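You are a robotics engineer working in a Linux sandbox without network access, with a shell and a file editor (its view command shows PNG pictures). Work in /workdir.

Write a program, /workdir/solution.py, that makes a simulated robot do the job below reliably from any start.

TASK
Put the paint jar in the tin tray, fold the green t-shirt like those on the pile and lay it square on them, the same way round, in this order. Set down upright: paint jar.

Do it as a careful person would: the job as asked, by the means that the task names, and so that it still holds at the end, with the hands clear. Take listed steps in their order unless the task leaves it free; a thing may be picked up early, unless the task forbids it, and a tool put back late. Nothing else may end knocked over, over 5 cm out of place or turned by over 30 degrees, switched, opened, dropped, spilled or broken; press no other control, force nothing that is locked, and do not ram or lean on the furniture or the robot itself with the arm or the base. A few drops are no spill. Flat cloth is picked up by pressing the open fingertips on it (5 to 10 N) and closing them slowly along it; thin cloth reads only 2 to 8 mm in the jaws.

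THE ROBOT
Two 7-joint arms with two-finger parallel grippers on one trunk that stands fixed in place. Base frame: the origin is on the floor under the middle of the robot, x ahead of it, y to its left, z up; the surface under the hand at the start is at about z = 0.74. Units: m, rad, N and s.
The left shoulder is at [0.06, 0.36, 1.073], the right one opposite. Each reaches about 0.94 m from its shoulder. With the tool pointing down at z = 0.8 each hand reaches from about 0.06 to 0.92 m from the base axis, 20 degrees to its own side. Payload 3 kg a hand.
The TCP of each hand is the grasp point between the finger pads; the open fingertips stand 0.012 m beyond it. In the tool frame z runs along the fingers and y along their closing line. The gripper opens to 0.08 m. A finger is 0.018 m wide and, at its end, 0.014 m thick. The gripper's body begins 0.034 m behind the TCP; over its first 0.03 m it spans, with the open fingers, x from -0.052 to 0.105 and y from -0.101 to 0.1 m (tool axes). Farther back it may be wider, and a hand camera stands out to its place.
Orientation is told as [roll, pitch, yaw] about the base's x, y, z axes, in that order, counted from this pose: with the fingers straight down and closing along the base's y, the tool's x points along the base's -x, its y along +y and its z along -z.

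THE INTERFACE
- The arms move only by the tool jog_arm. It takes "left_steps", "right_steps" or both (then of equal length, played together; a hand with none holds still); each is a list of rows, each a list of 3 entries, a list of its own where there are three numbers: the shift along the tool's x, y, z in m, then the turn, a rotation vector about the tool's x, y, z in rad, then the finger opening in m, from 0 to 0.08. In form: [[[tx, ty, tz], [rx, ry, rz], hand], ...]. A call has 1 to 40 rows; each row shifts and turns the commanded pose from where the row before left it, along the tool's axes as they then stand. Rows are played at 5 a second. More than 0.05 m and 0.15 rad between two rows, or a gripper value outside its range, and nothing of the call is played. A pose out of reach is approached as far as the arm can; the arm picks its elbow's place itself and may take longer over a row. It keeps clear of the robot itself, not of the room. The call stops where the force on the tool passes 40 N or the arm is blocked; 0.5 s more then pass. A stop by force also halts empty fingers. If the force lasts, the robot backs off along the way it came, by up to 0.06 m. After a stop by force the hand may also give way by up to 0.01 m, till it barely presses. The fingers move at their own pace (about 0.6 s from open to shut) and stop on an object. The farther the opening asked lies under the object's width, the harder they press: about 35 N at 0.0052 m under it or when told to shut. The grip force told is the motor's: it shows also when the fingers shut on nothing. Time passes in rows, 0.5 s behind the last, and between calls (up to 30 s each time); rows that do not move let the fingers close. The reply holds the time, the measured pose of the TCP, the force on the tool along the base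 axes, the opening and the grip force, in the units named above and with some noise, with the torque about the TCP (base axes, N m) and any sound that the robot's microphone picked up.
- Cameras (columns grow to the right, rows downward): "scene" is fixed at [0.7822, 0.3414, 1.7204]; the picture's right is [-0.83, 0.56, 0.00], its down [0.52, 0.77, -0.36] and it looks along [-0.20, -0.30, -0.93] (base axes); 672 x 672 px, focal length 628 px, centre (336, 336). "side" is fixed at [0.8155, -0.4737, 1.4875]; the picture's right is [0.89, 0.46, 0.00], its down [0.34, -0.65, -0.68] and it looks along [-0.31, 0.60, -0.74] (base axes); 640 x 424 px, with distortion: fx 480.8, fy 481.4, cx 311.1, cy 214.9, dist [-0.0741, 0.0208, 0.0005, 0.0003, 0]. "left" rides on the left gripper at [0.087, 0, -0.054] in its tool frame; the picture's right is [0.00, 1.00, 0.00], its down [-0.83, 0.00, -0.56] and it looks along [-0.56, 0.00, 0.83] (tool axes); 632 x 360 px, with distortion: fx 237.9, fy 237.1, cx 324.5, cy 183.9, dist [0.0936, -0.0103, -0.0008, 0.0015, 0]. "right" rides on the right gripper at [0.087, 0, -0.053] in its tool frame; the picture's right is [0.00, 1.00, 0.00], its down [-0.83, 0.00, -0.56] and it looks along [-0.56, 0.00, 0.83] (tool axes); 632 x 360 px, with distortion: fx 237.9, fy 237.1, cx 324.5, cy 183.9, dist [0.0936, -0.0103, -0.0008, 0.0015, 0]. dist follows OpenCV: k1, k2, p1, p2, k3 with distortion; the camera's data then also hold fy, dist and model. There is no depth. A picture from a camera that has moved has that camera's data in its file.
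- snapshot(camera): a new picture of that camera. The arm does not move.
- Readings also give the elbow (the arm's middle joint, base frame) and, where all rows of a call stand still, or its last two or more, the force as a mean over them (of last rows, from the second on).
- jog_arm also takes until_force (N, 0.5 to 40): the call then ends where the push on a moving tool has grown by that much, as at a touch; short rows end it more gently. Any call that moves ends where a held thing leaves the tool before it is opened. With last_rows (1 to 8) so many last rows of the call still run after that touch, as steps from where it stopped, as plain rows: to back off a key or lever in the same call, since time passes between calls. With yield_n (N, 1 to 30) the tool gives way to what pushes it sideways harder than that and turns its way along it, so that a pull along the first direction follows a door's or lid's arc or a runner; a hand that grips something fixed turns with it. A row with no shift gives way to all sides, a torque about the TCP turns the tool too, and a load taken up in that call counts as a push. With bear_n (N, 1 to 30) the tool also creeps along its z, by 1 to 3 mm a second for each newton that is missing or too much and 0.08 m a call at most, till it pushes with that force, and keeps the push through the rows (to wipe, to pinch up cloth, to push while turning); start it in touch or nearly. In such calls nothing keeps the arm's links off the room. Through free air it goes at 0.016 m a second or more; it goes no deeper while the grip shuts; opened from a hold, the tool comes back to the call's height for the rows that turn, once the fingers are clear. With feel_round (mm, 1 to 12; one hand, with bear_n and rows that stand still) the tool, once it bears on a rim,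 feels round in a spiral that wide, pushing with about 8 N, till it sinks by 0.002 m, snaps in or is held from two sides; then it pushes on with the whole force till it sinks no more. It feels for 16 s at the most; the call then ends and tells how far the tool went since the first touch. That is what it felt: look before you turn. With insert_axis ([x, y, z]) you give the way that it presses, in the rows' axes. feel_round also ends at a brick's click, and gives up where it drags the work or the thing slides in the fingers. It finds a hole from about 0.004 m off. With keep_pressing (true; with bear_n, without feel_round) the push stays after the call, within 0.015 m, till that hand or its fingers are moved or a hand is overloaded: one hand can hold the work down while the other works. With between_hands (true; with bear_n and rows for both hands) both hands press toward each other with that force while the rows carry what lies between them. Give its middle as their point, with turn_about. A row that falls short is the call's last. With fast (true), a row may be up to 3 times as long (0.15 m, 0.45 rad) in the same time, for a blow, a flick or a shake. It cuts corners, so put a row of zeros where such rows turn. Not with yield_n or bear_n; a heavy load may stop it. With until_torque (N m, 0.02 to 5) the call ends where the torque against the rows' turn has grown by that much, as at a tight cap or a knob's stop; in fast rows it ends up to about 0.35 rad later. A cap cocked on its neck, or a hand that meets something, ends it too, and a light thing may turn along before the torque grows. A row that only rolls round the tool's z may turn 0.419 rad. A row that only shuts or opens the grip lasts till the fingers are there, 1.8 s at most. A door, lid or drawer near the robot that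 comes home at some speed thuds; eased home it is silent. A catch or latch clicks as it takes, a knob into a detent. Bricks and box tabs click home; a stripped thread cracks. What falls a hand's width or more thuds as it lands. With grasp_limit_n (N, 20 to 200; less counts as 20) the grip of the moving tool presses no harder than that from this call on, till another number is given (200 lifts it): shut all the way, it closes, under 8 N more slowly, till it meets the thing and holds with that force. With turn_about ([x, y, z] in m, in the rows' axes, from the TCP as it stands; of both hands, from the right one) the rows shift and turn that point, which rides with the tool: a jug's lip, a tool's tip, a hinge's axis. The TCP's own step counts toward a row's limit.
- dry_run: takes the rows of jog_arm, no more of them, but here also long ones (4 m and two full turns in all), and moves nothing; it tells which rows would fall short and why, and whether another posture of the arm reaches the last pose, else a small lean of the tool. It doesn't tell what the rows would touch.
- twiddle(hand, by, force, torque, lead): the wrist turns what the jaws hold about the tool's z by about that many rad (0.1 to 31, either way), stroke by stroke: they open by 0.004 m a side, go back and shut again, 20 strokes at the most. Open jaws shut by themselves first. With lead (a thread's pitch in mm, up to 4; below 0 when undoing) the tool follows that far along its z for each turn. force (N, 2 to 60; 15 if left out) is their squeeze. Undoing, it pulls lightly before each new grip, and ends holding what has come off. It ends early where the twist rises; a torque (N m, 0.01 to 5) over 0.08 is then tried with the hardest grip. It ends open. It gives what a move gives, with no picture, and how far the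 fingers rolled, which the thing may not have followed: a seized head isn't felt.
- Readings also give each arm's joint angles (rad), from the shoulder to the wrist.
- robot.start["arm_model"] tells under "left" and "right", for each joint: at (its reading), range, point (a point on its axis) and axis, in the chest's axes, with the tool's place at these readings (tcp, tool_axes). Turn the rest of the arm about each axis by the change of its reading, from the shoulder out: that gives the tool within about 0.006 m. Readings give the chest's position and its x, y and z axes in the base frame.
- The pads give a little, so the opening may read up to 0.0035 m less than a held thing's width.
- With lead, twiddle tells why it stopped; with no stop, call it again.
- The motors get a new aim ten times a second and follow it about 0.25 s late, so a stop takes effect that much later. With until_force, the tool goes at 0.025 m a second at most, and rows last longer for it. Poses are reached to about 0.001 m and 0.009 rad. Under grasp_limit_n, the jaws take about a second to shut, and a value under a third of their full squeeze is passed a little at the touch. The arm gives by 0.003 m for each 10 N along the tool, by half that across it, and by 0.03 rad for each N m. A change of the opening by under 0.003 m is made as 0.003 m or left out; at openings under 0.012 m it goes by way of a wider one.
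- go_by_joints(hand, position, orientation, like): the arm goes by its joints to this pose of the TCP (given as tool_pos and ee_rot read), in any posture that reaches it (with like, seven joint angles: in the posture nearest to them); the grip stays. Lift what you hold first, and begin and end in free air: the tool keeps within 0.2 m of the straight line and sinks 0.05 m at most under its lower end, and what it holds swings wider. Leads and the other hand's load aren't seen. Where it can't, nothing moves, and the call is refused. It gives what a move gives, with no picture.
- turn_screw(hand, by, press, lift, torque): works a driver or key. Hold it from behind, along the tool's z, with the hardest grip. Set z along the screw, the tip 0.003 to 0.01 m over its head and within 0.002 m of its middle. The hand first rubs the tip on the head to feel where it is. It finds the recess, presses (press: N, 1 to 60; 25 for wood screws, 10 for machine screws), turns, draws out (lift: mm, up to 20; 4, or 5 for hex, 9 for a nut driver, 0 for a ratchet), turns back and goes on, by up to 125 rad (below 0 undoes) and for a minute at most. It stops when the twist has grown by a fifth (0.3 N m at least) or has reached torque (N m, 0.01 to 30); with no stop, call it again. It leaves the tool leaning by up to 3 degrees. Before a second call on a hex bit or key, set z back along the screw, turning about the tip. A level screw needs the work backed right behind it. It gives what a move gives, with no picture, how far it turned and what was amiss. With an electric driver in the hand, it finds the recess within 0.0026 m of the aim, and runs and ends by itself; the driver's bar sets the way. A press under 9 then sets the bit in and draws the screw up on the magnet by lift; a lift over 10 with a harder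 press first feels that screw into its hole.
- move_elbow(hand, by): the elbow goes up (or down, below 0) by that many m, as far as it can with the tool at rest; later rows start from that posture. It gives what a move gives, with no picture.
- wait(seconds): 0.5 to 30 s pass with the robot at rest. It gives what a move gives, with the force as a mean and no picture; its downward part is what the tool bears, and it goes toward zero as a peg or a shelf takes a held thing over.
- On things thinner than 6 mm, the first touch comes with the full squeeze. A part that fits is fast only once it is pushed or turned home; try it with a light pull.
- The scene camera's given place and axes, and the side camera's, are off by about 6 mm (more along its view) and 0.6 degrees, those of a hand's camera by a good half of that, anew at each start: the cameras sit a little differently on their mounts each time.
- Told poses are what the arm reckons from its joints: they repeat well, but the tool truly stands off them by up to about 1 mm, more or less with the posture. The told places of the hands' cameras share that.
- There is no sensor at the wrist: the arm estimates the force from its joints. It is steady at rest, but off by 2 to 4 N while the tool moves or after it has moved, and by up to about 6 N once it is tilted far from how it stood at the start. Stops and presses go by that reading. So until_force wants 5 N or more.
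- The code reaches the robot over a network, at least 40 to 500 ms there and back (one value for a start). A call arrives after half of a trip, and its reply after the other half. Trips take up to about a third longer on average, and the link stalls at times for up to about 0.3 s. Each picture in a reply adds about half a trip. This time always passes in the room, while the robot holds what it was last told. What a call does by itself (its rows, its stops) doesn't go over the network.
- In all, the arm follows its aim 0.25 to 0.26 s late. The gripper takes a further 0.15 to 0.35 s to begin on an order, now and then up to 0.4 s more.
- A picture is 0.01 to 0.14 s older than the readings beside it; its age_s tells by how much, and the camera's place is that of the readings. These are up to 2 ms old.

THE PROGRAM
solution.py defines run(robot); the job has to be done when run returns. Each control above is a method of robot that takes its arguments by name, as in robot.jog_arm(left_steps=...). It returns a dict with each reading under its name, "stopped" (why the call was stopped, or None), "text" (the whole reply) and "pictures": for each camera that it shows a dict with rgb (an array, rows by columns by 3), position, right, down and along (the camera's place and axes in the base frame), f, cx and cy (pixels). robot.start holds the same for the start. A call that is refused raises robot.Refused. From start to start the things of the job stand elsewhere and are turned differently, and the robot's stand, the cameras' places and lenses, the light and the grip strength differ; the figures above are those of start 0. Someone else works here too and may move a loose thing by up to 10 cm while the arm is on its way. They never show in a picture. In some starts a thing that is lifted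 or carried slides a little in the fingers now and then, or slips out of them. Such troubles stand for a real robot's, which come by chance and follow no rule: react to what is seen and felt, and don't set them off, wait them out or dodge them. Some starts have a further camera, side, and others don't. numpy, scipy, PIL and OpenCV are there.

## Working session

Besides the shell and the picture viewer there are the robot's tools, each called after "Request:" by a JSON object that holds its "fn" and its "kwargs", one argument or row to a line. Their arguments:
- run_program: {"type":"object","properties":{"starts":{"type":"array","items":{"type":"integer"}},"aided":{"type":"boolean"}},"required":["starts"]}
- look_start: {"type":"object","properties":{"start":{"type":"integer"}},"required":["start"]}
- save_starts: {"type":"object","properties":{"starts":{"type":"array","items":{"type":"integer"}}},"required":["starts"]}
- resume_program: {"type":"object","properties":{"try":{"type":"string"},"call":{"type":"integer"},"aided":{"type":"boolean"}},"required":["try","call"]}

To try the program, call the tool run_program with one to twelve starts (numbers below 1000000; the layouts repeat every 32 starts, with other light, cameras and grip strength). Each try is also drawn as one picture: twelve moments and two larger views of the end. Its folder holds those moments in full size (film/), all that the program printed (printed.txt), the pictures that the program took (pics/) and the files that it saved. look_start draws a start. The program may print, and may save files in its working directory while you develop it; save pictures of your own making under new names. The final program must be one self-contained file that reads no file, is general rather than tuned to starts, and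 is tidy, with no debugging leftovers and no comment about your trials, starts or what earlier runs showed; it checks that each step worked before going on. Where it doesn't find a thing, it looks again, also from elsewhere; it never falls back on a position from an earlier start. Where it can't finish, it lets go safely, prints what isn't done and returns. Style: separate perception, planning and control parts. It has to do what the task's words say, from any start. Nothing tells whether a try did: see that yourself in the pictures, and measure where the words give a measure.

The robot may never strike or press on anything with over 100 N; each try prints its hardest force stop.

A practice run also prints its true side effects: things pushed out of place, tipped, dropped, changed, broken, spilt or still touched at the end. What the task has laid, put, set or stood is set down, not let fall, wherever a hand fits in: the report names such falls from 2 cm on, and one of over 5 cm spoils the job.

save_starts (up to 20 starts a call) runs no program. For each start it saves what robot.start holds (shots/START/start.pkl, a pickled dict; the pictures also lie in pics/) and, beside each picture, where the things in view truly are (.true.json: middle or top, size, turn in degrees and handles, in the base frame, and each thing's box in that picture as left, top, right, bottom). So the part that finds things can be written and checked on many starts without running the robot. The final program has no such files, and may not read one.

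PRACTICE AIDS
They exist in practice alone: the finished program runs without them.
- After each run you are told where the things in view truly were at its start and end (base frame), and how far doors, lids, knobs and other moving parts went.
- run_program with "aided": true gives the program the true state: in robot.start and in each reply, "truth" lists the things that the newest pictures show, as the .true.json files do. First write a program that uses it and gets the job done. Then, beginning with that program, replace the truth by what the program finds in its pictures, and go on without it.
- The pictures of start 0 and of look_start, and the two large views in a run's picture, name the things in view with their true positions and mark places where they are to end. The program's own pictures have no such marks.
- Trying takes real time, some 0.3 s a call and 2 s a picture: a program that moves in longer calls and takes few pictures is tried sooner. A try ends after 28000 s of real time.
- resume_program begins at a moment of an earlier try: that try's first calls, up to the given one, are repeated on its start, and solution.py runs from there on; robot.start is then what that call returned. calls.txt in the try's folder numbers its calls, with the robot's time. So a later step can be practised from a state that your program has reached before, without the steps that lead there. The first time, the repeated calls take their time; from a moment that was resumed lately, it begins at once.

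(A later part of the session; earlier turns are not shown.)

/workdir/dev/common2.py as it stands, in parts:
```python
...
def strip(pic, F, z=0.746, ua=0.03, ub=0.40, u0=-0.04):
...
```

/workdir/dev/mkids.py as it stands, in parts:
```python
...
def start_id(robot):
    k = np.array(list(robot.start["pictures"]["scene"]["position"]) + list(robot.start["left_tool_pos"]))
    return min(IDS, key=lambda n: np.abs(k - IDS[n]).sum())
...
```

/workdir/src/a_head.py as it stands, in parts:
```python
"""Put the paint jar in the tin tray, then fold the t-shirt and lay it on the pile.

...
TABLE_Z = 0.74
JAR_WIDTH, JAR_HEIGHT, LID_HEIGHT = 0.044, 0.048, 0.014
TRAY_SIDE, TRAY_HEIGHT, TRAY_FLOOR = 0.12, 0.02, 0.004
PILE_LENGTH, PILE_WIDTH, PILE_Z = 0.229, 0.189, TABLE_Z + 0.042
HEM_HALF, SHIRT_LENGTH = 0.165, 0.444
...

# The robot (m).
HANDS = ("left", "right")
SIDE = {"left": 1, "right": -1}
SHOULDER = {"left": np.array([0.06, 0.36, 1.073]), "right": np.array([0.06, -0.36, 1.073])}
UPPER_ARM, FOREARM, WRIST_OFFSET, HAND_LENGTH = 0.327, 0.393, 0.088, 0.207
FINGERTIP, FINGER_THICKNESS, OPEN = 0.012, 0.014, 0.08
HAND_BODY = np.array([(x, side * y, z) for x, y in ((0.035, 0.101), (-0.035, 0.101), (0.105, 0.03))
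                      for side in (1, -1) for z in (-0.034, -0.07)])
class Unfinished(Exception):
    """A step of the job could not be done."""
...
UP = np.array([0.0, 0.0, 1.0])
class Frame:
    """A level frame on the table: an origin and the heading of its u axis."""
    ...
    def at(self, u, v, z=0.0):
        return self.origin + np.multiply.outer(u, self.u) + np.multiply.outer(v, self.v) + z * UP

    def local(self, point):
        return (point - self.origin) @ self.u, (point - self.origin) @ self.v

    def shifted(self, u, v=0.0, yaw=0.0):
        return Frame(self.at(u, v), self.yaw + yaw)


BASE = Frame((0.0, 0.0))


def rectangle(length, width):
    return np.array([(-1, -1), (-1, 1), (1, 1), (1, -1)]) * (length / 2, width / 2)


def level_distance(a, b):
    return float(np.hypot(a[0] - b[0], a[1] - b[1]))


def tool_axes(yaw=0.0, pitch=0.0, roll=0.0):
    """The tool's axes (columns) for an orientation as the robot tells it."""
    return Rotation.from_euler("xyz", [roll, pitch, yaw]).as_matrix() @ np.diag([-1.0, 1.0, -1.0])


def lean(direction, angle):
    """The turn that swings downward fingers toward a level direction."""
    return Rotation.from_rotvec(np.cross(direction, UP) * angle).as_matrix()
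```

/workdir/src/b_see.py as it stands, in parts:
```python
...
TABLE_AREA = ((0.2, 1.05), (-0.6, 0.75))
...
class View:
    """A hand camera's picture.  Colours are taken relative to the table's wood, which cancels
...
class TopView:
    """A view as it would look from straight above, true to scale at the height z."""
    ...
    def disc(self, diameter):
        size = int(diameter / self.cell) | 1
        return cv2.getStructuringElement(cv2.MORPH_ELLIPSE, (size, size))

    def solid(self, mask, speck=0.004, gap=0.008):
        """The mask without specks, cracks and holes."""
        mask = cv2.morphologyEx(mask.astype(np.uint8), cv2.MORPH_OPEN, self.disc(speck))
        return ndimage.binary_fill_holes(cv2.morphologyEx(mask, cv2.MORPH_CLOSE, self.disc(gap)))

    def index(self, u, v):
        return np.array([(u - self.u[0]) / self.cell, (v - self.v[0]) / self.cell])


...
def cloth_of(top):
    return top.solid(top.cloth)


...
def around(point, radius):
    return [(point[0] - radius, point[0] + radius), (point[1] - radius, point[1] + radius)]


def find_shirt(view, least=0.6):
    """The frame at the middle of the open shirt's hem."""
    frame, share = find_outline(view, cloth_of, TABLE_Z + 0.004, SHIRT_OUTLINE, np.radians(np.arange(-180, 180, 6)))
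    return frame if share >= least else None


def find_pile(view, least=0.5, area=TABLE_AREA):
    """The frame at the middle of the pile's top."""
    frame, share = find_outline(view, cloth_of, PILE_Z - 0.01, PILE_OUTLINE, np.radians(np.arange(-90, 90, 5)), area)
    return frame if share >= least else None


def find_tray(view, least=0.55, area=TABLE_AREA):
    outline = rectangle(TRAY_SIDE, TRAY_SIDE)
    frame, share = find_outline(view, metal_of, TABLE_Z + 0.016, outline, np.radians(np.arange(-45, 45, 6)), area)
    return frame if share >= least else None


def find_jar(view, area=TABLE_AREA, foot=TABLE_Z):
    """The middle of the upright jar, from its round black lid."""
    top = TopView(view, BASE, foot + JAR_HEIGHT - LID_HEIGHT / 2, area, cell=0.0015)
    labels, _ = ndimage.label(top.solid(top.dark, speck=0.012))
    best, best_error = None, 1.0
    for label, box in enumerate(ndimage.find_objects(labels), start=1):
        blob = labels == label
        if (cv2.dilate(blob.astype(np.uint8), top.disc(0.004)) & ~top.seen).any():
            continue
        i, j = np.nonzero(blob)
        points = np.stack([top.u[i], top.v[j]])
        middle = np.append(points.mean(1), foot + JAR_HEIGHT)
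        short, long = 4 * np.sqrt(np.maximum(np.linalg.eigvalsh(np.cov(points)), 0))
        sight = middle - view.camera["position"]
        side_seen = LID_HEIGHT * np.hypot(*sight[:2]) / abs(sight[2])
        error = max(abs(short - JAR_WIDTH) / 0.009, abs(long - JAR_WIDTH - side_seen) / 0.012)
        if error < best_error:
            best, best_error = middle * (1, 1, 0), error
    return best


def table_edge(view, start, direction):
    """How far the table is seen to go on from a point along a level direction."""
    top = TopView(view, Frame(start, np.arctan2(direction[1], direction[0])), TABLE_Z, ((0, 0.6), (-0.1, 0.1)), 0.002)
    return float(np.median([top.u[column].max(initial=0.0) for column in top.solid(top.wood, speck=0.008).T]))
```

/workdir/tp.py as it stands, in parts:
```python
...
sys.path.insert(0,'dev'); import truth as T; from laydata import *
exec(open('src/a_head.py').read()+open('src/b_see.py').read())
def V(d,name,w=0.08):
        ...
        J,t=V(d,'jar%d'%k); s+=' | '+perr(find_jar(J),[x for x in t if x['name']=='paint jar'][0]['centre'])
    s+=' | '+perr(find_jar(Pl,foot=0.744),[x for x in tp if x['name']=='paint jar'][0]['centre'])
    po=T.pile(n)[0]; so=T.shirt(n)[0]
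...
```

View /workdir/tmp/a.png

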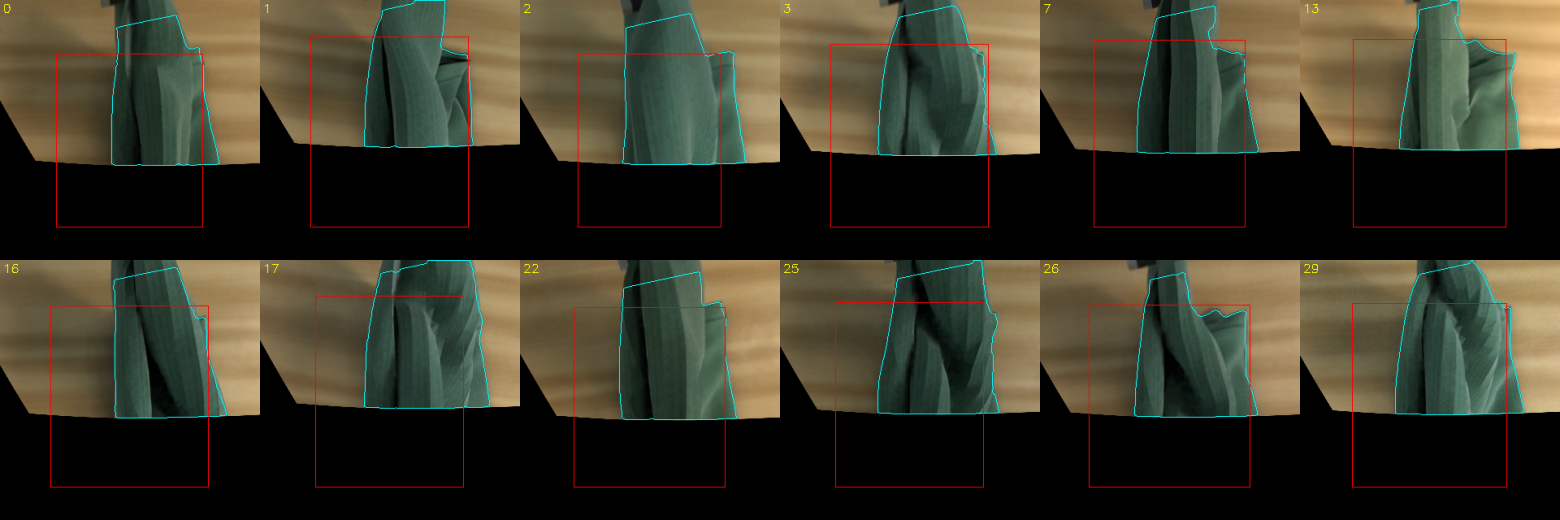

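View /workdir/runs/030_start18/film.png

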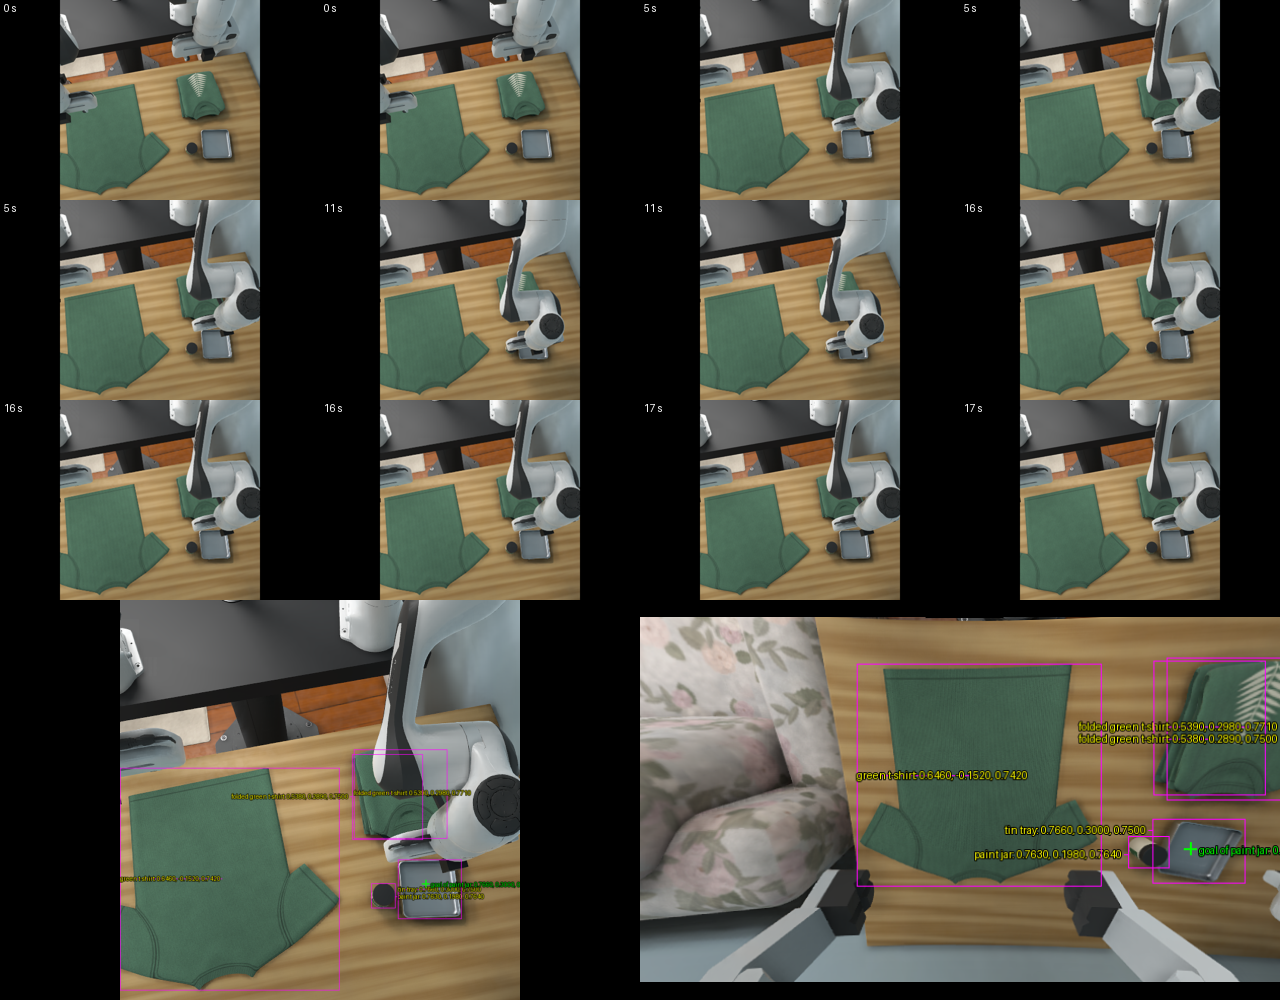

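```bash
cd /workdir/src && python3 - <<'EOF'
s=open('a_head.py').read()
s=s.replace('''BASE = Frame((0.0, 0.0))
''','''BASE = Frame((0.0, 0.0))


class Pose(namedtuple("Pose", "point axes opening")):
    """A hand's grasp point, its tool axes (columns) and the opening asked of its fingers."""

    @classmethod
    def by_tip(cls, tip, axes, opening=0.0):
        return cls(tip - FINGERTIP * axes[:, 2], axes, opening)

    @property
    def tip(self):
        return self.point + FINGERTIP * self.axes[:, 2]

    def moved(self, shift):
        return self._replace(point=self.point + shift)

    def opened(self, opening):
        return self._replace(opening=opening)

    def turn_to(self, other):
        """The rotation vector, in this pose's axes, that gives the other's."""
        return Rotation.from_matrix(self.axes.T @ other.axes).as_rotvec()

    def toward(self, other, share):
        axes = self.axes @ Rotation.from_rotvec(share * self.turn_to(other)).as_matrix()
        return Pose(self.point + share * (other.point - self.point), axes, other.opening)
''')
open('a_head.py','w').write(s)
s=open('b_see.py').read()
s=s.replace('''def find_jar(view, area=TABLE_AREA, foot=TABLE_Z):
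    """The middle of the upright jar, from its round black lid."""
    top = TopView(view, BASE, foot + JAR_HEIGHT - LID_HEIGHT / 2, area, cell=0.0015)
    labels, _ = ndimage.label(top.solid(top.dark, speck=0.012))
    best, best_error = None, 1.0
    for label, box in enumerate(ndimage.find_objects(labels), start=1):
''','''def find_jar(view, area=TABLE_AREA):
    """The middle of the upright jar, from its round black lid."""
    lid_z = TABLE_Z + JAR_HEIGHT - LID_HEIGHT / 2
    top = TopView(view, BASE, lid_z, area, cell=0.0015)
    labels, count = ndimage.label(top.solid(top.dark, speck=0.012))
    best, best_error = None, 1.0
    for label in range(1, count + 1):
''').replace("np.append(points.mean(1), foot + JAR_HEIGHT)","np.append(points.mean(1), lid_z)")
a=s.index('def table_edge')
s=s[:a]+'''def table_edge(view, start, direction):
    """How far the table is seen to go on from a point along a level direction."""
    frame = Frame(start, np.arctan2(direction[1], direction[0]))
    top = TopView(view, frame, TABLE_Z, ((0.0, 0.6), (-0.05, 0.05)), cell=0.002)
    return float(np.median([top.u[column].max(initial=0.0) for column in top.solid(top.wood, speck=0.008).T]))


class Band(namedtuple("Band", "frame length u left right")):
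    """A shirt with its sides folded in: the frame at the middle of its near edge, its length,
    and its left and right edges (v) at each u."""

    def edges(self, low, high):
        part = (self.u >= low) & (self.u <= high)
        return float(np.median(self.left[part])), float(np.median(self.right[part]))

    def width(self, low, high):
        left, right = self.edges(low, high)
        return left - right


def trace_band(view, frame, z, length):
    """The outline, in the given frame, of the piece of cloth that lies along its u axis."""
    top = TopView(view, frame, z, ((-0.1, length + 0.1), (-0.3, 0.3)))
    labels, _ = ndimage.label(cloth_of(top))
    along = labels[(top.u > 0) & (top.u < length)][:, np.abs(top.v) < 0.03]
    if (along > 0).mean() < 0.3:
        return None
    mask = labels == np.bincount(along[along > 0]).argmax()
    rows = mask.any(1)
    left, right = np.where(mask, top.v, -1).max(1)[rows], np.where(mask, top.v, 1).min(1)[rows]
    middle = mask[:, np.abs(top.v - np.median(left + right) / 2) < 0.03]
    near = np.median(top.u[middle.argmax(0)])
    return Band(frame.shifted(near), top.u[rows].max() - near, top.u[rows] - near, left, right)


def find_band(view, frame, z, length):
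    """The same outline in its own frame."""
    band = trace_band(view, frame, z, length)
    if band is None or band.length < 0.12:
        return None
    body = (band.u > 0.03) & (band.u < band.length - 0.04)
    slope, offset = np.polyfit(band.u[body], (band.left + band.right)[body] / 2, 1)
    return trace_band(view, band.frame.shifted(0, offset, np.arctan(slope)), z, band.length)


def cloth_share(view, frame, z, area):
    """The share of the visible part of an area that cloth covers."""
    top = TopView(view, frame, z, area)
    return top.cloth.sum() / max(top.seen.sum(), 1)


def find_print(view, frame, z):
    """The middle (u, v) of the pale print on a folded shirt's front, if that is up."""
    top = TopView(view, frame, z, ((-0.16, 0.16), (-0.14, 0.14)))
    shirt = cv2.erode(top.solid(top.cloth, gap=0.02).astype(np.uint8), top.disc(0.012)) > 0
    if not shirt.any():
        return None
    i, j = np.nonzero(shirt & (top.light > np.median(top.light[shirt]) + 0.4) & ~top.cloth)
    return (top.u[i].mean(), top.v[j].mean()) if len(i) * top.cell ** 2 > 6e-4 else None


'''
open('b_see.py','w').write(s)
EOF
cat > c_plan.py <<'EOF'
# ---------------------------------------------------------------------------------------------
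# Planning
# ---------------------------------------------------------------------------------------------
TOUCH_Z = TABLE_Z + FINGERTIP      # the grasp point's height with the fingertips on the table
EASY_STRETCH = 0.70                # from shoulder to wrist, short of a straight arm
SURVEY = {"left": [(0.52, 0.28, 1.16, 0.17), (0.60, 0.32, 1.12, 0.12), (0.44, 0.28, 1.12, 0.3), (0.58, 0.16, 1.1, 0.1)],
          "right": [(0.58, -0.17, 1.16, 0.3), (0.48, -0.15, 1.16, 0.35), (0.62, -0.1, 1.16, 0.2)]}

# A pinch: the open hand just over the cloth, and its shift while it shuts, which keeps the
# outer finger sweeping and the inner one still.
Pinch = namedtuple("Pinch", "pose draw")


def stretch(hand, pose):
    """The least distance from shoulder to wrist that a pose needs."""
    flange = pose.point - HAND_LENGTH * pose.axes[:, 2] - SHOULDER[hand]
    along = flange @ pose.axes[:, 2]
    return np.hypot(np.sqrt(max(flange @ flange - along ** 2, 0.0)) - WRIST_OFFSET, along)


def wrist_bend(hand, tip, tilt):
    """The wrist's bend, elbow up, with the fingers tilted away from the shoulder."""
    offset = tip - SHOULDER[hand]
    length = HAND_LENGTH + FINGERTIP
    out = np.hypot(*offset[:2]) - length * np.sin(tilt) - WRIST_OFFSET * np.cos(tilt)
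    up = offset[2] + length * np.cos(tilt) - WRIST_OFFSET * np.sin(tilt)
    far = np.hypot(out, up)
    corner = np.arccos(np.clip((far ** 2 + FOREARM ** 2 - UPPER_ARM ** 2) / (2 * far * FOREARM), -1, 1))
    return np.pi / 2 - tilt - (corner + FOREARM_KINK - np.arctan2(up, out))


def survey_poses(hand):
    return [Pose(np.array(place), tool_axes(pitch=pitch), OPEN) for *place, pitch in SURVEY[hand]]


def view_pose(frame, u, z):
    """A pose whose camera looks nearly straight down on the frame."""
    return Pose(frame.at(u, 0, z), tool_axes(frame.yaw, 0.35), OPEN)


def jar_yaw(jar, tray, pile):
    """The least turn of the hand that keeps its open fingers off the tray and the pile."""
    def clearance(yaw):
        gaps = []
        for side in (1, -1):
            finger = Frame(jar, yaw).at(0, side * (OPEN + FINGER_THICKNESS) / 2)
            for frame, size in ((tray, (TRAY_SIDE, TRAY_SIDE)), (pile, (PILE_LENGTH, PILE_WIDTH))):
                gaps.append((np.abs(frame.local(finger)) - np.array(size) / 2).max())
        return min(min(gaps), 0.02)
    return max((0.0, 0.4, -0.4, 0.8, -0.8, 1.2, -1.2), key=clearance)


# ---- Folding the sides in: the right hand takes each sleeve by its root.
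FOLD_LINE = 0.096
SLEEVE_ROOT = (0.33, 0.185)
SLEEVE_PINCH = 0.04
MOST_PITCH = 0.38


def reach_pitch(shirt, u, v):
    """How far the right hand must point forward to pinch at a place of the shirt."""
    for pitch in np.arange(0.0, 1.0, 0.02):
        if stretch("right", Pose(shirt.at(u, v, TOUCH_Z), tool_axes(shirt.yaw, pitch), 0)) < EASY_STRETCH:
            break
    return pitch


def draw_distance(shirt, room):
    """How far to draw the shirt toward the robot so that its left sleeve is in reach."""
    def pitch(distance):
        return reach_pitch(shirt, SLEEVE_ROOT[0] - distance, SLEEVE_ROOT[1] + SLEEVE_PINCH / 2)
    distance = 0.0
    while pitch(distance) > (0.0 if distance < room else MOST_PITCH - 0.03) and distance < 0.25:
        distance += 0.005
    return 0.0 if distance < 0.02 and pitch(0.0) < 0.3 else distance


def side_fold(shirt, side, u, v):
    """The pinch at (u, side * v) and the arc that carries it over the fold line."""
    inward = -side * shirt.v
    pitch = min(reach_pitch(shirt, u, side * (v + SLEEVE_PINCH / 2)), MOST_PITCH)
    radius = v - FOLD_LINE

    def axes(share):
        return lean(inward, -0.15 * share) @ tool_axes(shirt.yaw, pitch * (1 - share))

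    above = shirt.at(u - 0.003 * np.sin(pitch), side * (v + SLEEVE_PINCH / 2), TOUCH_Z + 0.005 + 0.009 * np.sin(pitch))
    start = shirt.at(u, side * v, TOUCH_Z + 0.002)
    end = shirt.at(u + 0.008, side * (FOLD_LINE - radius), TOUCH_Z + (0.021 if side > 0 else 0.016))
    arc = []
    for share in np.linspace(0, 1, 13)[1:]:
        bulge = np.sin(np.pi * share) * (0.5 * radius * UP - 0.01 * shirt.u)
        arc.append(Pose(start + (1 - np.cos(np.pi * share)) / 2 * (end - start) + bulge, axes(share), 0.0))
    return Pinch(Pose(above, axes(0), SLEEVE_PINCH), inward * SLEEVE_PINCH / 2), arc


# ---- Folding in half: both hands take the hem and carry it up to the shoulders.
HEM_DEPTH = 0.026
HEM_END = 0.395
PACKET_REACH = 0.715


def hem_axes(frame, hand, forward):
    return lean(frame.u, forward) @ lean(frame.v, -0.3 * SIDE[hand]) @ tool_axes(frame.yaw - SIDE[hand] * np.pi / 2)


def hem_pinches(strip):
    opening = HEM_DEPTH + 0.008
    apart = min(0.072, strip.width(0.01, 0.05) / 2 - 0.02)
    return {hand: Pinch(Pose(strip.frame.at(HEM_DEPTH - opening / 2, SIDE[hand] * apart, TOUCH_Z + 0.012),
                             hem_axes(strip.frame, hand, 0.03), opening), strip.frame.u * opening / 2)
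            for hand in HANDS}


def half_fold(frame, held):
    """The lift of the hem, which also draws the strip in till the left hand can reach all of
    the packet, the arc that lays the hem down, and the strip's frame after that."""
    drawn = 0.0
    while level_distance(frame.at(HEM_END - 0.01 - drawn, 0.08), SHOULDER["left"]) > PACKET_REACH and drawn < 0.25:
        drawn += 0.005
    lift, arc = {}, {}
    for hand, pose in held.items():
        apex = Pose(pose.point + (0.069 - drawn) * frame.u + 0.15 * UP, hem_axes(frame, hand, -0.25), 0.0)
        end = pose.point * (1, 1, 0) + (HEM_END - HEM_DEPTH - drawn) * frame.u + (TOUCH_Z + 0.028) * UP
        lift[hand] = [pose.moved(0.02 * UP), apex]
        arc[hand] = [apex.moved((end - apex.point) * (np.sin(angle), np.sin(angle), 1 - np.cos(angle)))
                     for angle in np.linspace(0, np.pi / 2, 13)[1:]]
    return lift, arc, frame.shifted(-drawn)


def slip_off(pose, onward, opening):
    """Open the fingers while sliding out from under the edge they held, then rise."""
    slide = [pose.moved(0.015 * share * onward) for share in (0.05, 0.1, 0.4, 1.0)]
    rise = [slide[-1].moved(z * (UP + 0.4 * onward)) for z in (0.01, 0.03, 0.06)]
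    return [step.opened(opening) for step in slide + rise]


# ---- Turning the packet over: both hands take its left edge, hang it over the pile's left
# edge and lay it down toward the right.
LAY = dict(depth=0.032, far=0.05, near=0.024, over=0.03, height=0.818, dv=0.0, du=0.0, lean=0.7, bend=0.8, open=0.04, rise=0.0)


def edge_places(packet):
    return {"left": packet.length - LAY["far"], "right": LAY["near"]}


def edge_pinches(packet, depth):
    frame, opening, pinches = packet.frame, depth + 0.008, {}
    for hand, u in edge_places(packet).items():
        pitch = 0.35 if hand == "right" else 0.0
        edge = packet.edges(u - 0.01, u + 0.01)[0]
        point = frame.at(u - FINGERTIP * np.sin(pitch), edge - depth + opening / 2, TOUCH_Z + 0.02)
        axes = lean(frame.v, -0.2) @ tool_axes(frame.yaw, pitch)
        pinches[hand] = Pinch(Pose(point, axes, opening), -frame.v * (opening / 2 - 0.004))
    return pinches


def far_hand(tip, frame, leftward, back=0.3):
    """The left hand's pose; it points back, as far as its reach allows, to make room for the right."""
    for pitch in np.linspace(-back, 0.2, 26):
        pose = Pose.by_tip(tip, lean(frame.v, leftward) @ tool_axes(frame.yaw, pitch))
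        if stretch("left", pose) < EASY_STRETCH:
            break
    return pose


def near_hand(tip, frame, most_tilt=1.3):
    """The right hand's pose; it points away from its shoulder as far as its wrist bends."""
    offset = tip - SHOULDER["right"]
    bearing = np.arctan2(offset[1], offset[0]) - frame.yaw

    def pose(tilt):
        pitch = max(0.35, np.arcsin(np.sin(tilt) * np.cos(bearing)))
        leftward = np.arccos(min(1.0, np.cos(tilt) / np.cos(pitch)))
        return Pose.by_tip(tip, lean(frame.v, leftward) @ tool_axes(frame.yaw, pitch))

    tilt = next((tilt for tilt in np.arange(most_tilt, 0.3, -0.02) if wrist_bend("right", tip, tilt) > 0.12), 0.3)
    while tilt < 1.2 and stretch("right", pose(tilt)) > EASY_STRETCH:
        tilt += 0.02
    return pose(tilt)


def peel(packet, held):
    """Raise the held edge till the table shows under it."""
    tips = {hand: pose.tip + 0.085 * UP - 0.05 * packet.frame.v for hand, pose in held.items()}
    raised = {"left": far_hand(tips["left"], packet.frame, -0.2, back=0.0),
              "right": near_hand(tips["right"], packet.frame, 0.3)}
    return {hand: [held[hand].moved(0.03 * UP - 0.005 * packet.frame.v), raised[hand]] for hand in HANDS}


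def page_turn(packet, held, depth, pile, wall_y):
    """The carry to the pile's left edge and the taut arc that lays the packet on it."""
    width = packet.width(0.03, packet.length - 0.04)
    hang = width - depth + 0.008
    places = {hand: u - packet.length / 2 + LAY["du"] for hand, u in edge_places(packet).items()}
    top = {hand: pile.at(u, width / 2 + LAY["over"], PILE_Z + hang) for hand, u in places.items()}
    end = {hand: pile.at(u, -width / 2 + depth + 0.008 + LAY["dv"], LAY["height"]) for hand, u in places.items()}
    while stretch("right", near_hand(top["right"], pile)) > EASY_STRETCH + 0.01:
        top["right"] = top["right"] - 0.003 * pile.v
    for leftward in np.arange(0.0, 1.31, 0.05):
        pose = far_hand(top["left"], pile, leftward)
        if (pose.point + HAND_BODY @ pose.axes.T)[:, 1].max() < wall_y:
            break

    def way(hand):
        return (held[hand].tip + (hang + 0.07) * UP - 0.03 * packet.frame.v, top[hand] - 0.16 * pile.v + 0.04 * UP,
                top[hand] + 0.035 * UP)

    frames = (packet.frame, pile, pile)
    carry = {"left": [far_hand(*step) for step in zip(way("left"), frames, (0, 0, leftward), (0.1, 0.3, 0.3))],
             "right": [near_hand(*step) for step in zip(way("right"), frames, (0.7, 1.3, 1.3))]}
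    arc = {hand: [] for hand in HANDS}
    for share in np.linspace(0, 1, 15):
        across = LAY["bend"] * np.sin(np.pi / 2 * share) + (1 - LAY["bend"]) * share
        down = LAY["bend"] * (1 - np.cos(np.pi / 2 * share)) + (1 - LAY["bend"]) * share
        tips = {hand: top[hand] + (end[hand] - top[hand]) * (across, across, down) for hand in HANDS}
        arc["left"].append(far_hand(tips["left"], pile, leftward + (LAY["lean"] - leftward) * across))
        arc["right"].append(near_hand(tips["right"], pile, 1.3 - 0.45 * down))
    return carry, arc


def brush_off(pose, pile):
    """Open the fingers and draw them off to the right, brushing the held edge flat."""
    return [pose.moved(-pile.v * gone + UP * gone * LAY["rise"]).opened(LAY["open"])
            for gone in (0.0, 0.0, 0.003, 0.012, 0.025, 0.04, 0.06, 0.08)]


# ---- Smoothing: the left finger holds the cloth while the right one strokes the slack away.
STROKES = [(0.065, -0.02, 0.015, 0.078), (-0.005, -0.02, 0.015, 0.078), (-0.075, -0.02, 0.015, 0.078)]


def strokes(pile):
    return [(Pose(pile.at(u, v + start / 2 + FINGER_THICKNESS / 2, PILE_Z + 0.043), tool_axes(pile.yaw), start),
             -pile.v * (end - start) / 2, end) for u, v, start, end in STROKES]


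EOF
sed -i 's/^UPPER_ARM, FOREARM, WRIST_OFFSET, HAND_LENGTH = 0.327, 0.393, 0.088, 0.207/UPPER_ARM, FOREARM, WRIST_OFFSET, HAND_LENGTH = 0.327, 0.393, 0.088, 0.207\nFOREARM_KINK = 0.211/; s/^# The robot (m)./# The robot (m, rad)./' a_head.py
cat > d_ctl.py <<'EOF'
# ---------------------------------------------------------------------------------------------
# Control
# ---------------------------------------------------------------------------------------------
ROWS_PER_CALL = 40
PINCH_FORCE = 7
CLOTH_FELT = 0.001      # the least opening that tells of cloth between the shut fingers


class Stopped(Unfinished):
    """The robot ended a move early: it met something or lost what it held."""


class Arms:
    """Drives the two arms along poses given in the base frame."""

    def __init__(self, robot):
        self.robot, self.state = robot, robot.start
        self.opening = {hand: OPEN for hand in HANDS}

    def pose(self, hand):
        roll, pitch, yaw = self.state[f"{hand}_ee_rot"]
        return Pose(np.array(self.state[f"{hand}_tool_pos"], float), tool_axes(yaw, pitch, roll), self.opening[hand])

    def poses(self):
        return {hand: self.pose(hand) for hand in HANDS}

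    def width(self, hand):
        return self.state[f"{hand}_width"]

    def look(self, hand):
        return View(self.robot.snapshot(camera=hand)["pictures"][hand], self.width(hand))

    def rows(self, stages, step, turn):
        """Split the way through the stages (each a pose for every moving hand) into rows."""
        rows, last = [], self.poses()
        for stage in stages:
            count = int(np.ceil(max(max(np.linalg.norm(pose.point - last[hand].point) / step,
                                        np.linalg.norm(last[hand].turn_to(pose)) / turn, 1)
                                    for hand, pose in stage.items())))
            rows += [{hand: last[hand].toward(pose, (k + 1) / count) for hand, pose in stage.items()} for k in range(count)]
            last = stage
        return rows

    def jog(self, rows, **options):
        steps = {}
        for hand in rows[0]:
            poses = [self.pose(hand)] + [row[hand] for row in rows]
            steps[f"{hand}_steps"] = [[(a.axes.T @ (b.point - a.point)).tolist(), a.turn_to(b).tolist(), float(b.opening)]
                                      for a, b in zip(poses, poses[1:])]
            self.opening[hand] = poses[-1].opening
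        self.state = self.robot.jog_arm(**steps, **options)

    def gap(self, row):
        """How far the hands stand from a row, with a radian counted as 0.1 m."""
        return max(np.linalg.norm(pose.point - self.pose(hand).point) + 0.1 * np.linalg.norm(pose.turn_to(self.pose(hand)))
                   for hand, pose in row.items())

    def move(self, paths, step=0.045, turn=0.14):
        """Follow equally long paths together, going on where a row falls short."""
        stages = [dict(zip(paths, poses)) for poses in zip(*paths.values())]
        for _ in range(10):
            rows = self.rows(stages, step, turn)
            self.jog(rows[:ROWS_PER_CALL])
            if self.state["stopped"]:
                raise Stopped(self.state["stopped"])
            gaps = np.array([self.gap(row) for row in rows[:ROWS_PER_CALL]])
            stages = rows[np.flatnonzero(gaps < gaps.min() + 0.003)[-1] + 1:]
            if not stages:
                return
        raise Stopped("the arm cannot follow its path")

    def go(self, hand, *poses, **pace):
        self.move({hand: poses}, **pace)

    def lower(self, hand, z):
        """Lower a hand gently to a height; tells whether it touched something on the way."""
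        pose = self.pose(hand)
        self.jog(self.rows([{hand: pose.moved((z - pose.point[2]) * UP)}], 0.005, 0.14), until_force=7)
        return bool(self.state["stopped"])

    def bear(self, paths, force):
        """Follow short paths while pressing along the fingers."""
        self.jog([dict(zip(paths, poses)) for poses in zip(*paths.values())], bear_n=force)
        if self.state["stopped"]:
            raise Stopped(self.state["stopped"])

    def press(self, hands, force):
        self.bear({hand: [self.pose(hand)] * 7 for hand in hands}, force)

    def slide(self, shifts, opening, force):
        """While pressing, work the fingers and shift the hands in step with them."""
        self.bear({hand: [self.pose(hand).moved(share * shift).opened(opening) for share in (0.1, 0.55, 1.0, 1.0)]
                   for hand, shift in shifts.items()}, force)

    def pinch(self, pinches, force=PINCH_FORCE):
        """Pinch up cloth from just above it; tells whether every hand got some."""
        self.move({hand: [pinch.pose.moved(0.03 * UP), pinch.pose] for hand, pinch in pinches.items()})
        self.press(pinches, force)
        self.slide({hand: pinch.draw for hand, pinch in pinches.items()}, 0.0, force)
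        return all(self.width(hand) > CLOTH_FELT for hand in pinches)

    def unpinch(self, pinches):
        """Undo a pinch where it was made."""
        paths = {}
        for hand, pinch in pinches.items():
            pose = self.pose(hand).opened(pinch.pose.opening)
            paths[hand] = [pose.moved(-share * pinch.draw) for share in (0.1, 0.55, 1.0, 1.0)] + [pinch.pose.moved(0.04 * UP)]
        self.move(paths)

    def let_go(self, hands=HANDS):
        """Open the fingers where they are and rise clear of the table."""
        poses = {hand: self.pose(hand).opened(max(self.opening[hand], min(self.width(hand) + 0.025, OPEN))) for hand in hands}
        self.move({hand: [pose] * 4 + [pose.moved(max(TABLE_Z + 0.16 - pose.point[2], 0.0) * UP)]
                   for hand, pose in poses.items()}, step=0.03)


EOF
cat > e_job.py <<'EOF'
# ---------------------------------------------------------------------------------------------
# The job
# ---------------------------------------------------------------------------------------------
JAR_GRIP_Z = TABLE_Z + 0.035
JAR_CARRY_Z = JAR_GRIP_Z + TRAY_HEIGHT + 0.012


def search(arms, hand, find, name):
    """Look for a thing from one place after another."""
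    for pose in survey_poses(hand):
        if arms.gap({hand: pose}) > 0.01:
            arms.go(hand, pose)
        found = find(arms.look(hand))
        if found is not None:
            return found
    raise Unfinished(f"the {name} was not found")


def in_tray(jar, tray):
    return np.abs(tray.local(jar)).max() < (TRAY_SIDE - JAR_WIDTH) / 2 - 0.008


def grip_jar(arms, jar, yaw):
    """Come down on the jar, looking on the way; tells whether it is held."""
    axes = tool_axes(yaw)
    for back, z, leeway in ((0.03, TABLE_Z + 0.16, 0.12), (0.0, TABLE_Z + 0.075, 0.015)):
        arms.go("left", Pose(Frame(jar, yaw).at(-back, 0, z), axes, OPEN))
        seen = find_jar(arms.look("left"), around(jar, 0.16))
        if seen is None or level_distance(seen, jar) > leeway:
            return False
        jar = seen
    arms.go("left", Pose(jar + (TABLE_Z + JAR_HEIGHT + FINGERTIP + 0.006) * UP, axes, OPEN))
    if arms.lower("left", JAR_GRIP_Z):
        return False
    arms.go("left", arms.pose("left").opened(0.0))
    return abs(arms.width("left") - JAR_WIDTH) < 0.008


def set_jar_down(arms, tray):
    """Carry the jar low to the tray, and lower it till it stands."""
    held = arms.pose("left")
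    arms.go("left", held.moved((JAR_CARRY_Z - held.point[2]) * UP), step=0.015)
    for _ in range(3):
        arms.go("left", held._replace(point=tray.at(0, 0, JAR_CARRY_Z)), step=0.03)
        aim, tray = tray, find_tray(arms.look("left"), least=0.3, area=around(tray.origin, 0.2)) or tray
        if level_distance(aim.origin, tray.origin) < 0.012:
            break
    arms.lower("left", JAR_GRIP_Z - 0.008)


def put_jar_in_tray(arms, pile):
    for _ in range(8):
        tray = search(arms, "left", find_tray, "tin tray")
        jar = search(arms, "left", find_jar, "upright paint jar")
        if in_tray(jar, tray):
            return
        try:
            if grip_jar(arms, jar, jar_yaw(jar, tray, pile)):
                set_jar_down(arms, tray)
        except Stopped as stop:
            print(f"Taking the jar again: {stop}")
        arms.let_go(["left"])
    raise Unfinished("the jar did not stay in the tray")


def view_shirt(arms, shirt):
    arms.go("right", view_pose(shirt, 0.18, TABLE_Z + 0.4))
    return arms.look("right")


def draw_in(arms, shirt, distance, room):
    """Slide the open shirt toward the robot with the fingertips of both hands."""
    u = 0.03 + max(distance - room, 0.0)
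    spots = {hand: Pose(shirt.at(u, 0.115 * SIDE[hand], TOUCH_Z + 0.008), tool_axes(shirt.yaw), 0.075) for hand in HANDS}
    arms.move({hand: [spot.moved(0.09 * UP), spot] for hand, spot in spots.items()})
    arms.press(HANDS, 5)
    gone = np.linspace(0, distance, int(distance / 0.012) + 2)[1:]
    arms.bear({hand: [pose.moved(-shirt.u * part) for part in gone] for hand, pose in arms.poses().items()}, 5)
    parked = {"left": survey_poses("left")[0], "right": view_pose(shirt.shifted(-distance), 0.18, TABLE_Z + 0.4)}
    arms.move({hand: [pose.moved(0.05 * UP), parked[hand]] for hand, pose in arms.poses().items()})


def bring_in_reach(arms):
    """Find the open shirt, draw it nearer if need be, and return where it lies then."""
    shirt = search(arms, "right", find_shirt, "open t-shirt")
    view = view_shirt(arms, shirt)
    shirt = find_shirt(view) or shirt
    room = min(table_edge(view, shirt.at(0, side * HEM_HALF), -shirt.u) for side in (1, -1)) - 0.012
    distance = draw_distance(shirt, room)
    if not distance:
        return shirt
    draw_in(arms, shirt, distance, room)
    return find_shirt(arms.look("right")) or search(arms, "right", find_shirt, "open t-shirt")


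def fold_side(arms, shirt, side, u, v):
    pinch, arc = side_fold(shirt, side, u, v)
    arms.go("right", pinch.pose.moved(0.05 * UP))
    for force in (PINCH_FORCE, PINCH_FORCE + 3):
        if arms.pinch({"right": pinch}, force):
            arms.go("right", *arc)
            arms.go("right", *slip_off(arms.pose("right"), -side * shirt.v, 0.03))
            return
        arms.unpinch({"right": pinch})


def fold_sides(arms, shirt):
    """Fold both sides in, and again whatever still sticks out; returns the strip."""
    folds = [(side, *SLEEVE_ROOT) for side in (-1, 1)]
    for _ in range(4):
        for fold in folds:
            try:
                fold_side(arms, shirt, *fold)
            except Stopped as stop:
                print(f"A side fold ended early: {stop}")
                arms.let_go(["right"])
        view = view_shirt(arms, shirt)
        outline = trace_band(view, shirt, TABLE_Z + 0.006, SHIRT_LENGTH)
        if outline is None:
            raise Unfinished("the shirt is not where it was")
        folds = folds_left(outline)
        if not folds:
            return find_band(view, shirt, TABLE_Z + 0.006, SHIRT_LENGTH)
    raise Unfinished("the shirt's sides did not stay folded in")


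def take(arms, pinches, approach):
    """Bring both hands in from their own sides and pinch, harder if the first try gets nothing."""
    arms.move({hand: [pinch.pose.moved(approach[hand])] for hand, pinch in pinches.items()})
    for force in (PINCH_FORCE, PINCH_FORCE + 2, PINCH_FORCE + 3):
        if arms.pinch(pinches, force):
            return
        arms.unpinch(pinches)
    raise Unfinished("the fingers got no hold of the cloth")


def fold_in_half(arms, strip, pile):
    """Fold the hem up to the shoulders; returns the packet."""
    frame = strip.frame
    take(arms, hem_pinches(strip), {hand: 0.12 * UP + 0.1 * frame.u + 0.08 * SIDE[hand] * frame.v for hand in HANDS})
    lift, arc, frame = half_fold(frame, arms.poses())
    arms.move(lift, step=0.02)
    arms.move(arc)
    arms.move({hand: slip_off(pose, frame.u, 0.034) for hand, pose in arms.poses().items()})
    parked = {"left": view_pose(pile, -0.04, PILE_Z + 0.27), "right": view_pose(frame, 0.27, TABLE_Z + 0.34)}
    arms.move({hand: [pose.moved(0.11 * UP - 0.08 * frame.u + 0.12 * SIDE[hand] * frame.v), parked[hand]]
               for hand, pose in arms.poses().items()})
    packet = find_band(arms.look("right"), frame.shifted(SHIRT_LENGTH - PILE_LENGTH), TABLE_Z + 0.009, PILE_LENGTH)
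    if packet is None or abs(packet.length - PILE_LENGTH) > 0.05:
        raise Unfinished("the shirt did not fold in half")
    return packet


def lift_edge(arms, packet):
    """Take both halves of the packet by their left edge; returns the grip and its depth."""
    frame = packet.frame
    u = edge_places(packet)["left"]
    edge = packet.edges(u - 0.01, u + 0.01)[0]
    approach = {"left": 0.13 * UP + 0.08 * frame.v, "right": 0.13 * UP - 0.04 * frame.u - 0.08 * frame.v}
    for depth in LAY["depth"] + np.array([0.0, 0.008, 0.016]):
        pinches = edge_pinches(packet, depth)
        take(arms, pinches, approach)
        held = arms.poses()
        raised = peel(packet, held)
        arms.move(raised, step=0.03, turn=0.12)
        if cloth_share(arms.look("left"), frame, TABLE_Z + 0.004, ((u - 0.03, u + 0.02), (edge - 0.03, edge - 0.005))) < 0.4:
            return held, depth
        arms.move({hand: [raised[hand][0], held[hand].moved(0.008 * UP)] for hand in HANDS}, step=0.02)
        arms.unpinch(pinches)
    raise Unfinished("the packet's lower half stayed on the table")


def lay_on_pile(arms, packet, pile):
    """Turn the packet over on to the pile; returns where the pile was last seen."""
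    view = arms.look("left")
    pile = find_pile(view, area=around(pile.origin, 0.3)) or search(arms, "left", find_pile, "pile")
    wall_y = pile.origin[1] + table_edge(view, pile.origin, BASE.v)
    held, depth = lift_edge(arms, packet)
    carry, arc = page_turn(packet, held, depth, pile, wall_y)
    arms.move(carry, step=0.03, turn=0.12)
    arms.move(arc)
    arms.move({hand: brush_off(pose, pile) for hand, pose in arms.poses().items()})
    left, right = arms.pose("left"), arms.pose("right")
    aside = Pose(np.array([0.52, -0.12, TABLE_Z + 0.17]), tool_axes(), OPEN)
    arms.move({"left": [left.moved(0.07 * UP)] * 2, "right": [right.moved((0.02, -0.07, 0.02)), aside]})
    return pile


def smooth(arms, pile):
    """Stroke the slack out of the laid shirt."""
    for pose, shift, opening in strokes(pile):
        arms.go("left", pose.moved(0.03 * UP), pose)
        arms.press(["left"], 6)
        arms.slide({"left": shift}, opening, 6)
        arms.go("left", arms.pose("left").moved(0.04 * UP))


def view_pile(arms, pile):
    arms.go("left", view_pose(pile, -0.04, PILE_Z + 0.27))
    return arms.look("left")


def run(robot):
    arms = Arms(robot)
    to_do = ["the jar in the tray", "the shirt folded", "the shirt on the pile"]
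    try:
        arms.move({hand: survey_poses(hand)[:1] for hand in HANDS})
        pile = search(arms, "left", find_pile, "pile")
        put_jar_in_tray(arms, pile)
        to_do.pop(0)
        packet = fold_in_half(arms, fold_sides(arms, bring_in_reach(arms)), pile)
        to_do.pop(0)
        pile = lay_on_pile(arms, packet, pile)
        view_pile(arms, pile)
        smooth(arms, pile)
        view_pile(arms, pile)
        to_do.pop(0)
    except (Unfinished, robot.Refused) as trouble:
        print(f"Not done: {', '.join(to_do)} ({trouble}).")
        arms.let_go()
EOF
python3 - <<'EOF'
s=open('c_plan.py').read()
s=s.replace('''# ---- Folding in half''','''def folds_left(outline):
    """The folds (side, u, v) that would bring in what sticks out of a strip."""
    folds = []
    for side, edge in ((-1, -outline.right), (1, outline.left)):
        out = ndimage.minimum_filter1d(edge, 10)
        if out.max() > SLEEVE_ROOT[1] + 0.04:
            folds.append((side, *SLEEVE_ROOT))
        elif out.max() > FOLD_LINE + 0.025:
            u = np.median(outline.u[out > out.max() - 0.004])
            folds.append((side, np.clip(u, 0.025, SHIRT_LENGTH - 0.06), out.max() - 0.015))
    return folds


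# ---- Folding in half''')
open('c_plan.py','w').write(s)
EOF
cat > z_dbg.py <<'EOF'


# ======== development only ========
import pickle, sys, functools, traceback
_S = dict(n=0, tag="start", arms=None)
def _fmt(x):
    if isinstance(x, Frame): return "F(%.3f %.3f %.1f)" % (x.origin[0], x.origin[1], np.degrees(x.yaw))
    if isinstance(x, Band): return "B(len %.3f w %.3f %.3f)" % (x.length, x.width(0.01, 0.05), x.width(x.length - 0.09, x.length - 0.04))
    if isinstance(x, float): return "%.3f" % x
    return ""
_LOG = open("log.txt", "w")
def _log(*a): print(*a, file=_LOG, flush=True)
_look, _jog = Arms.look, Arms.jog
def look(self, hand):
    v = _look(self, hand); _S["n"] += 1
    pickle.dump((v.camera, self.width(hand)), open("v%02d_%s.pkl" % (_S["n"], _S["tag"]), "wb"))
    return v
def jog(self, rows, **o):
    _S["arms"] = self; _jog(self, rows, **o); s = self.state; g = self.gap(rows[-1])
    _log("%6.1f %-14s n%-2d %s gap %.3f" % (s["clock"], _S["tag"], len(rows), o or "", g), *["%s %s w%.4f F%s" % (h[0], np.round(s[h + "_tool_pos"], 3), s[h + "_width"], np.round(s[h + "_wrist_force"]).astype(int)) for h in rows[0]], "el %.2f" % s["left_elbow"][1], (s["stopped"] or "")[:80])
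    if (g > 0.012 and not o) or (s["stopped"] and "until_force" not in o): print("!", _S["tag"], s["clock"], "gap %.3f" % g, (s["stopped"] or "")[:70])
Arms.look, Arms.jog = look, jog
def _wrap(name, show=False):
    f = globals()[name]
    def g(*a, **k):
        old = _S["tag"]; _S["tag"] = name
        try: r = f(*a, **k)
        finally: _S["tag"] = old
        _S[name] = r
        if show: _S.setdefault("line", []).append(_fmt(r))
        _log("==", name, _fmt(r))
        pickle.dump({k: (v.frame.origin, v.frame.yaw) if isinstance(v, Band) else (v.origin, v.yaw) for k, v in _S.items() if isinstance(v, (Band, Frame))}, open("frames.pkl", "wb"))
        return r
    globals()[name] = g
for _n in "put_jar_in_tray grip_jar set_jar_down bring_in_reach draw_in fold_side lift_edge lay_on_pile smooth view_pile".split(): _wrap(_n)
for _n in "fold_sides fold_in_half".split(): _wrap(_n, True)
_run = run
def run(robot):
    if "VARIANTS" in globals():
        k = int(abs(robot.start["left_tool_pos"][0]) * 1e4 + abs(robot.start["right_tool_pos"][1]) * 1e4) % len(VARIANTS)
        if "start_id" in globals(): k = ORDER.index(start_id(robot)) % len(VARIANTS)
        for key, val in VARIANTS[k].items():
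            if key in LAY: LAY[key] = val
            else: globals()[key] = val
        print("variant", VARIANTS[k])
    _run(robot)
    print(*_S.get("line", []))
EOF
cd /workdir && cat > mk.sh <<'EOF'
#!/bin/bash
# mk.sh [extra dev files]
cd /workdir; cat src/a_head.py src/b_see.py src/c_plan.py src/d_ctl.py src/e_job.py "$@" > solution.py; python3 -m pyflakes solution.py 2>/dev/null | grep -v "imported but\|redefinition"; python3 -c "import ast;ast.parse(open('solution.py').read())"
EOF
chmod +x mk.sh; ./mk.sh src/z_dbg.py; sed -i 's/find_jar(Pl,foot=0.744)/find_jar(Pl)/' tp.py; python3 tp.py | cut -c68-
```

```text
 tray  -3.0   7.1   0.4   -2.1   6.3   0.2   -2.6   4.7   0.3  jar   4.7   3.4 |   5.8   3.2 |   6.0   3.0 |   7.4   3.2 wall    2 front   21 1.6s
 tray   2.6   2.4   0.2    2.0   1.9   0.1    2.9   0.5  -0.3  jar   0.3  -4.1 |   1.3  -2.2 |   2.8  -2.1 |   4.8  -2.3 wall    3 front    7 1.4s
 tray   3.0  -4.0   0.7    2.7  -2.0   0.6    4.6  -4.3  -0.0  jar  -3.2  -4.9 |  -1.1  -2.0 |   0.1  -2.0 |   1.1  -1.5 wall    0 front    6 1.5s
 tray   0.4  -0.5   0.0   -0.9  -0.1  -0.3   -0.7   0.5  -0.6  jar  -1.4  -0.1 |   1.3   0.8 |    None     |   2.9   1.6 wall    2 front    3 1.5s
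 tray   0.3   0.9  -0.2    0.6   1.4  -0.1    0.9   2.3   0.1  jar  -0.9  -0.3 |   1.1  -1.9 |   2.0  -2.1 |   3.0  -0.7 wall  -12 front    1 1.5s
 tray   5.6  -0.1  -0.4    3.9  -1.1  -0.3    3.7  -0.7  -0.6  jar  -3.9  -5.3 |  -2.0  -4.0 |  -1.5  -2.8 |  -1.0  -2.9 wall    1 front    7 1.6s
 tray  -5.0   7.5  -0.0   -5.3   2.9  -0.3   -6.3  -0.8   0.9  jar   6.2   3.7 |   1.4   5.4 |   1.1   5.5 |   2.3   7.3 wall    2 front   19 1.6s
 tray   4.1  -2.6   0.7    3.3   0.8   0.6    2.8   2.0   0.5  jar   2.4  -3.4 |   1.4  -2.6 |   2.1  -2.2 |   2.7  -2.1 wall   -6 front  -10 1.5s
 tray  -6.3   1.1  -0.0   -3.3   1.1  -0.5   -0.6  -2.1  -0.1  jar   0.6   2.5 |   2.9   2.7 |   3.9   1.8 |   3.8   3.7 wall   12 front  -13 1.4s
 tray   2.7  -4.3  -1.0    2.2  -3.4  -0.8    2.5  -2.6  -0.6  jar  -7.0  -2.5 |  -3.2  -2.7 |  -2.6  -3.0 |  -1.4  -2.4 wall    6 front   54 1.4s
 tray  -2.5   5.5  -0.1   -1.2   4.2  -0.0    1.0   1.5  -1.0  jar   3.7  -2.9 |   4.2  -2.1 |   4.8  -1.8 |   6.9  -0.9 wall   -2 front   52 1.5s
 tray   2.6   1.8   0.4   -0.4   2.0  -0.3   -1.2   2.1  -0.2  jar   0.3  -0.6 |   1.2   1.5 |   1.5   2.5 |   4.4   0.9 wall    0 front   -5 1.6s
 tray   1.3   2.3   0.3   -0.2   0.7   0.3   -2.0   1.5   1.3  jar   0.5  -0.2 |   1.0  -0.3 |   1.2   0.3 |   2.7   0.5 wall    1 front   48 1.5s
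 tray   1.4   5.8   0.0    0.1   6.1  -0.2   -0.5   2.2   0.2  jar   5.3  -3.9 |   7.4  -0.3 |   8.0  -0.1 |   9.9   0.6 wall    9 front   54 1.6s
 tray  -1.8  -1.2  -0.7   -1.5   0.4  -0.4   15.1   2.9  -0.4  jar  -0.4   1.0 |   2.5   0.1 |   4.0  -0.2 |   1.6  -0.6 wall    6 front  -19 1.5s
 tray  -0.8  -2.2   0.2   -2.4   0.4   0.4   -2.6   0.3   0.1  jar  -3.6  -0.1 |   0.9   1.0 |   1.2   1.6 |   2.2   2.3 wall   -4 front   57 1.5s
 tray   1.5   4.3  -0.9    1.5   3.3  -1.0    1.5   1.9  -0.9  jar   0.5  -0.3 |   3.1   0.6 |   2.9   0.1 |   4.5   0.3 wall   -2 front   97 1.5s
 tray  -4.3   1.8   0.1   -2.3   3.3   0.0   -0.6   3.3  -0.1  jar   2.9   2.0 |   4.9  -0.6 |   5.3  -0.5 |   6.2   0.6 wall    0 front    1 1.5s
 tray  -2.3   1.3   0.4    0.5   1.5  -0.4    3.7  -0.5  -0.5  jar  -0.4   0.6 |   1.2  -2.3 |   2.4  -2.3 |   3.2  -0.6 wall    8 front   -6 1.6s
 tray  -1.7   2.1   0.3   -1.6   1.5   0.5   -1.3   0.7  -0.3  jar   1.6  -0.8 |   2.4   0.3 |   3.1   0.4 |   4.7   0.4 wall    3 front   79 1.5s
 tray   3.2   7.5   0.6    3.3   5.0   0.2    2.4   2.3   1.1  jar   7.1  -4.7 |   6.4  -3.2 |   6.6  -3.3 |   8.1  -2.2 wall   -9 front    5 1.5s
 tray   2.6  -2.9   1.0    0.6   0.5   0.7    0.9  -0.1   0.4  jar    None     |  -0.6  -1.3 |   1.0  -1.4 |   0.4  -1.1 wall   -1 front   97 1.5s
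```

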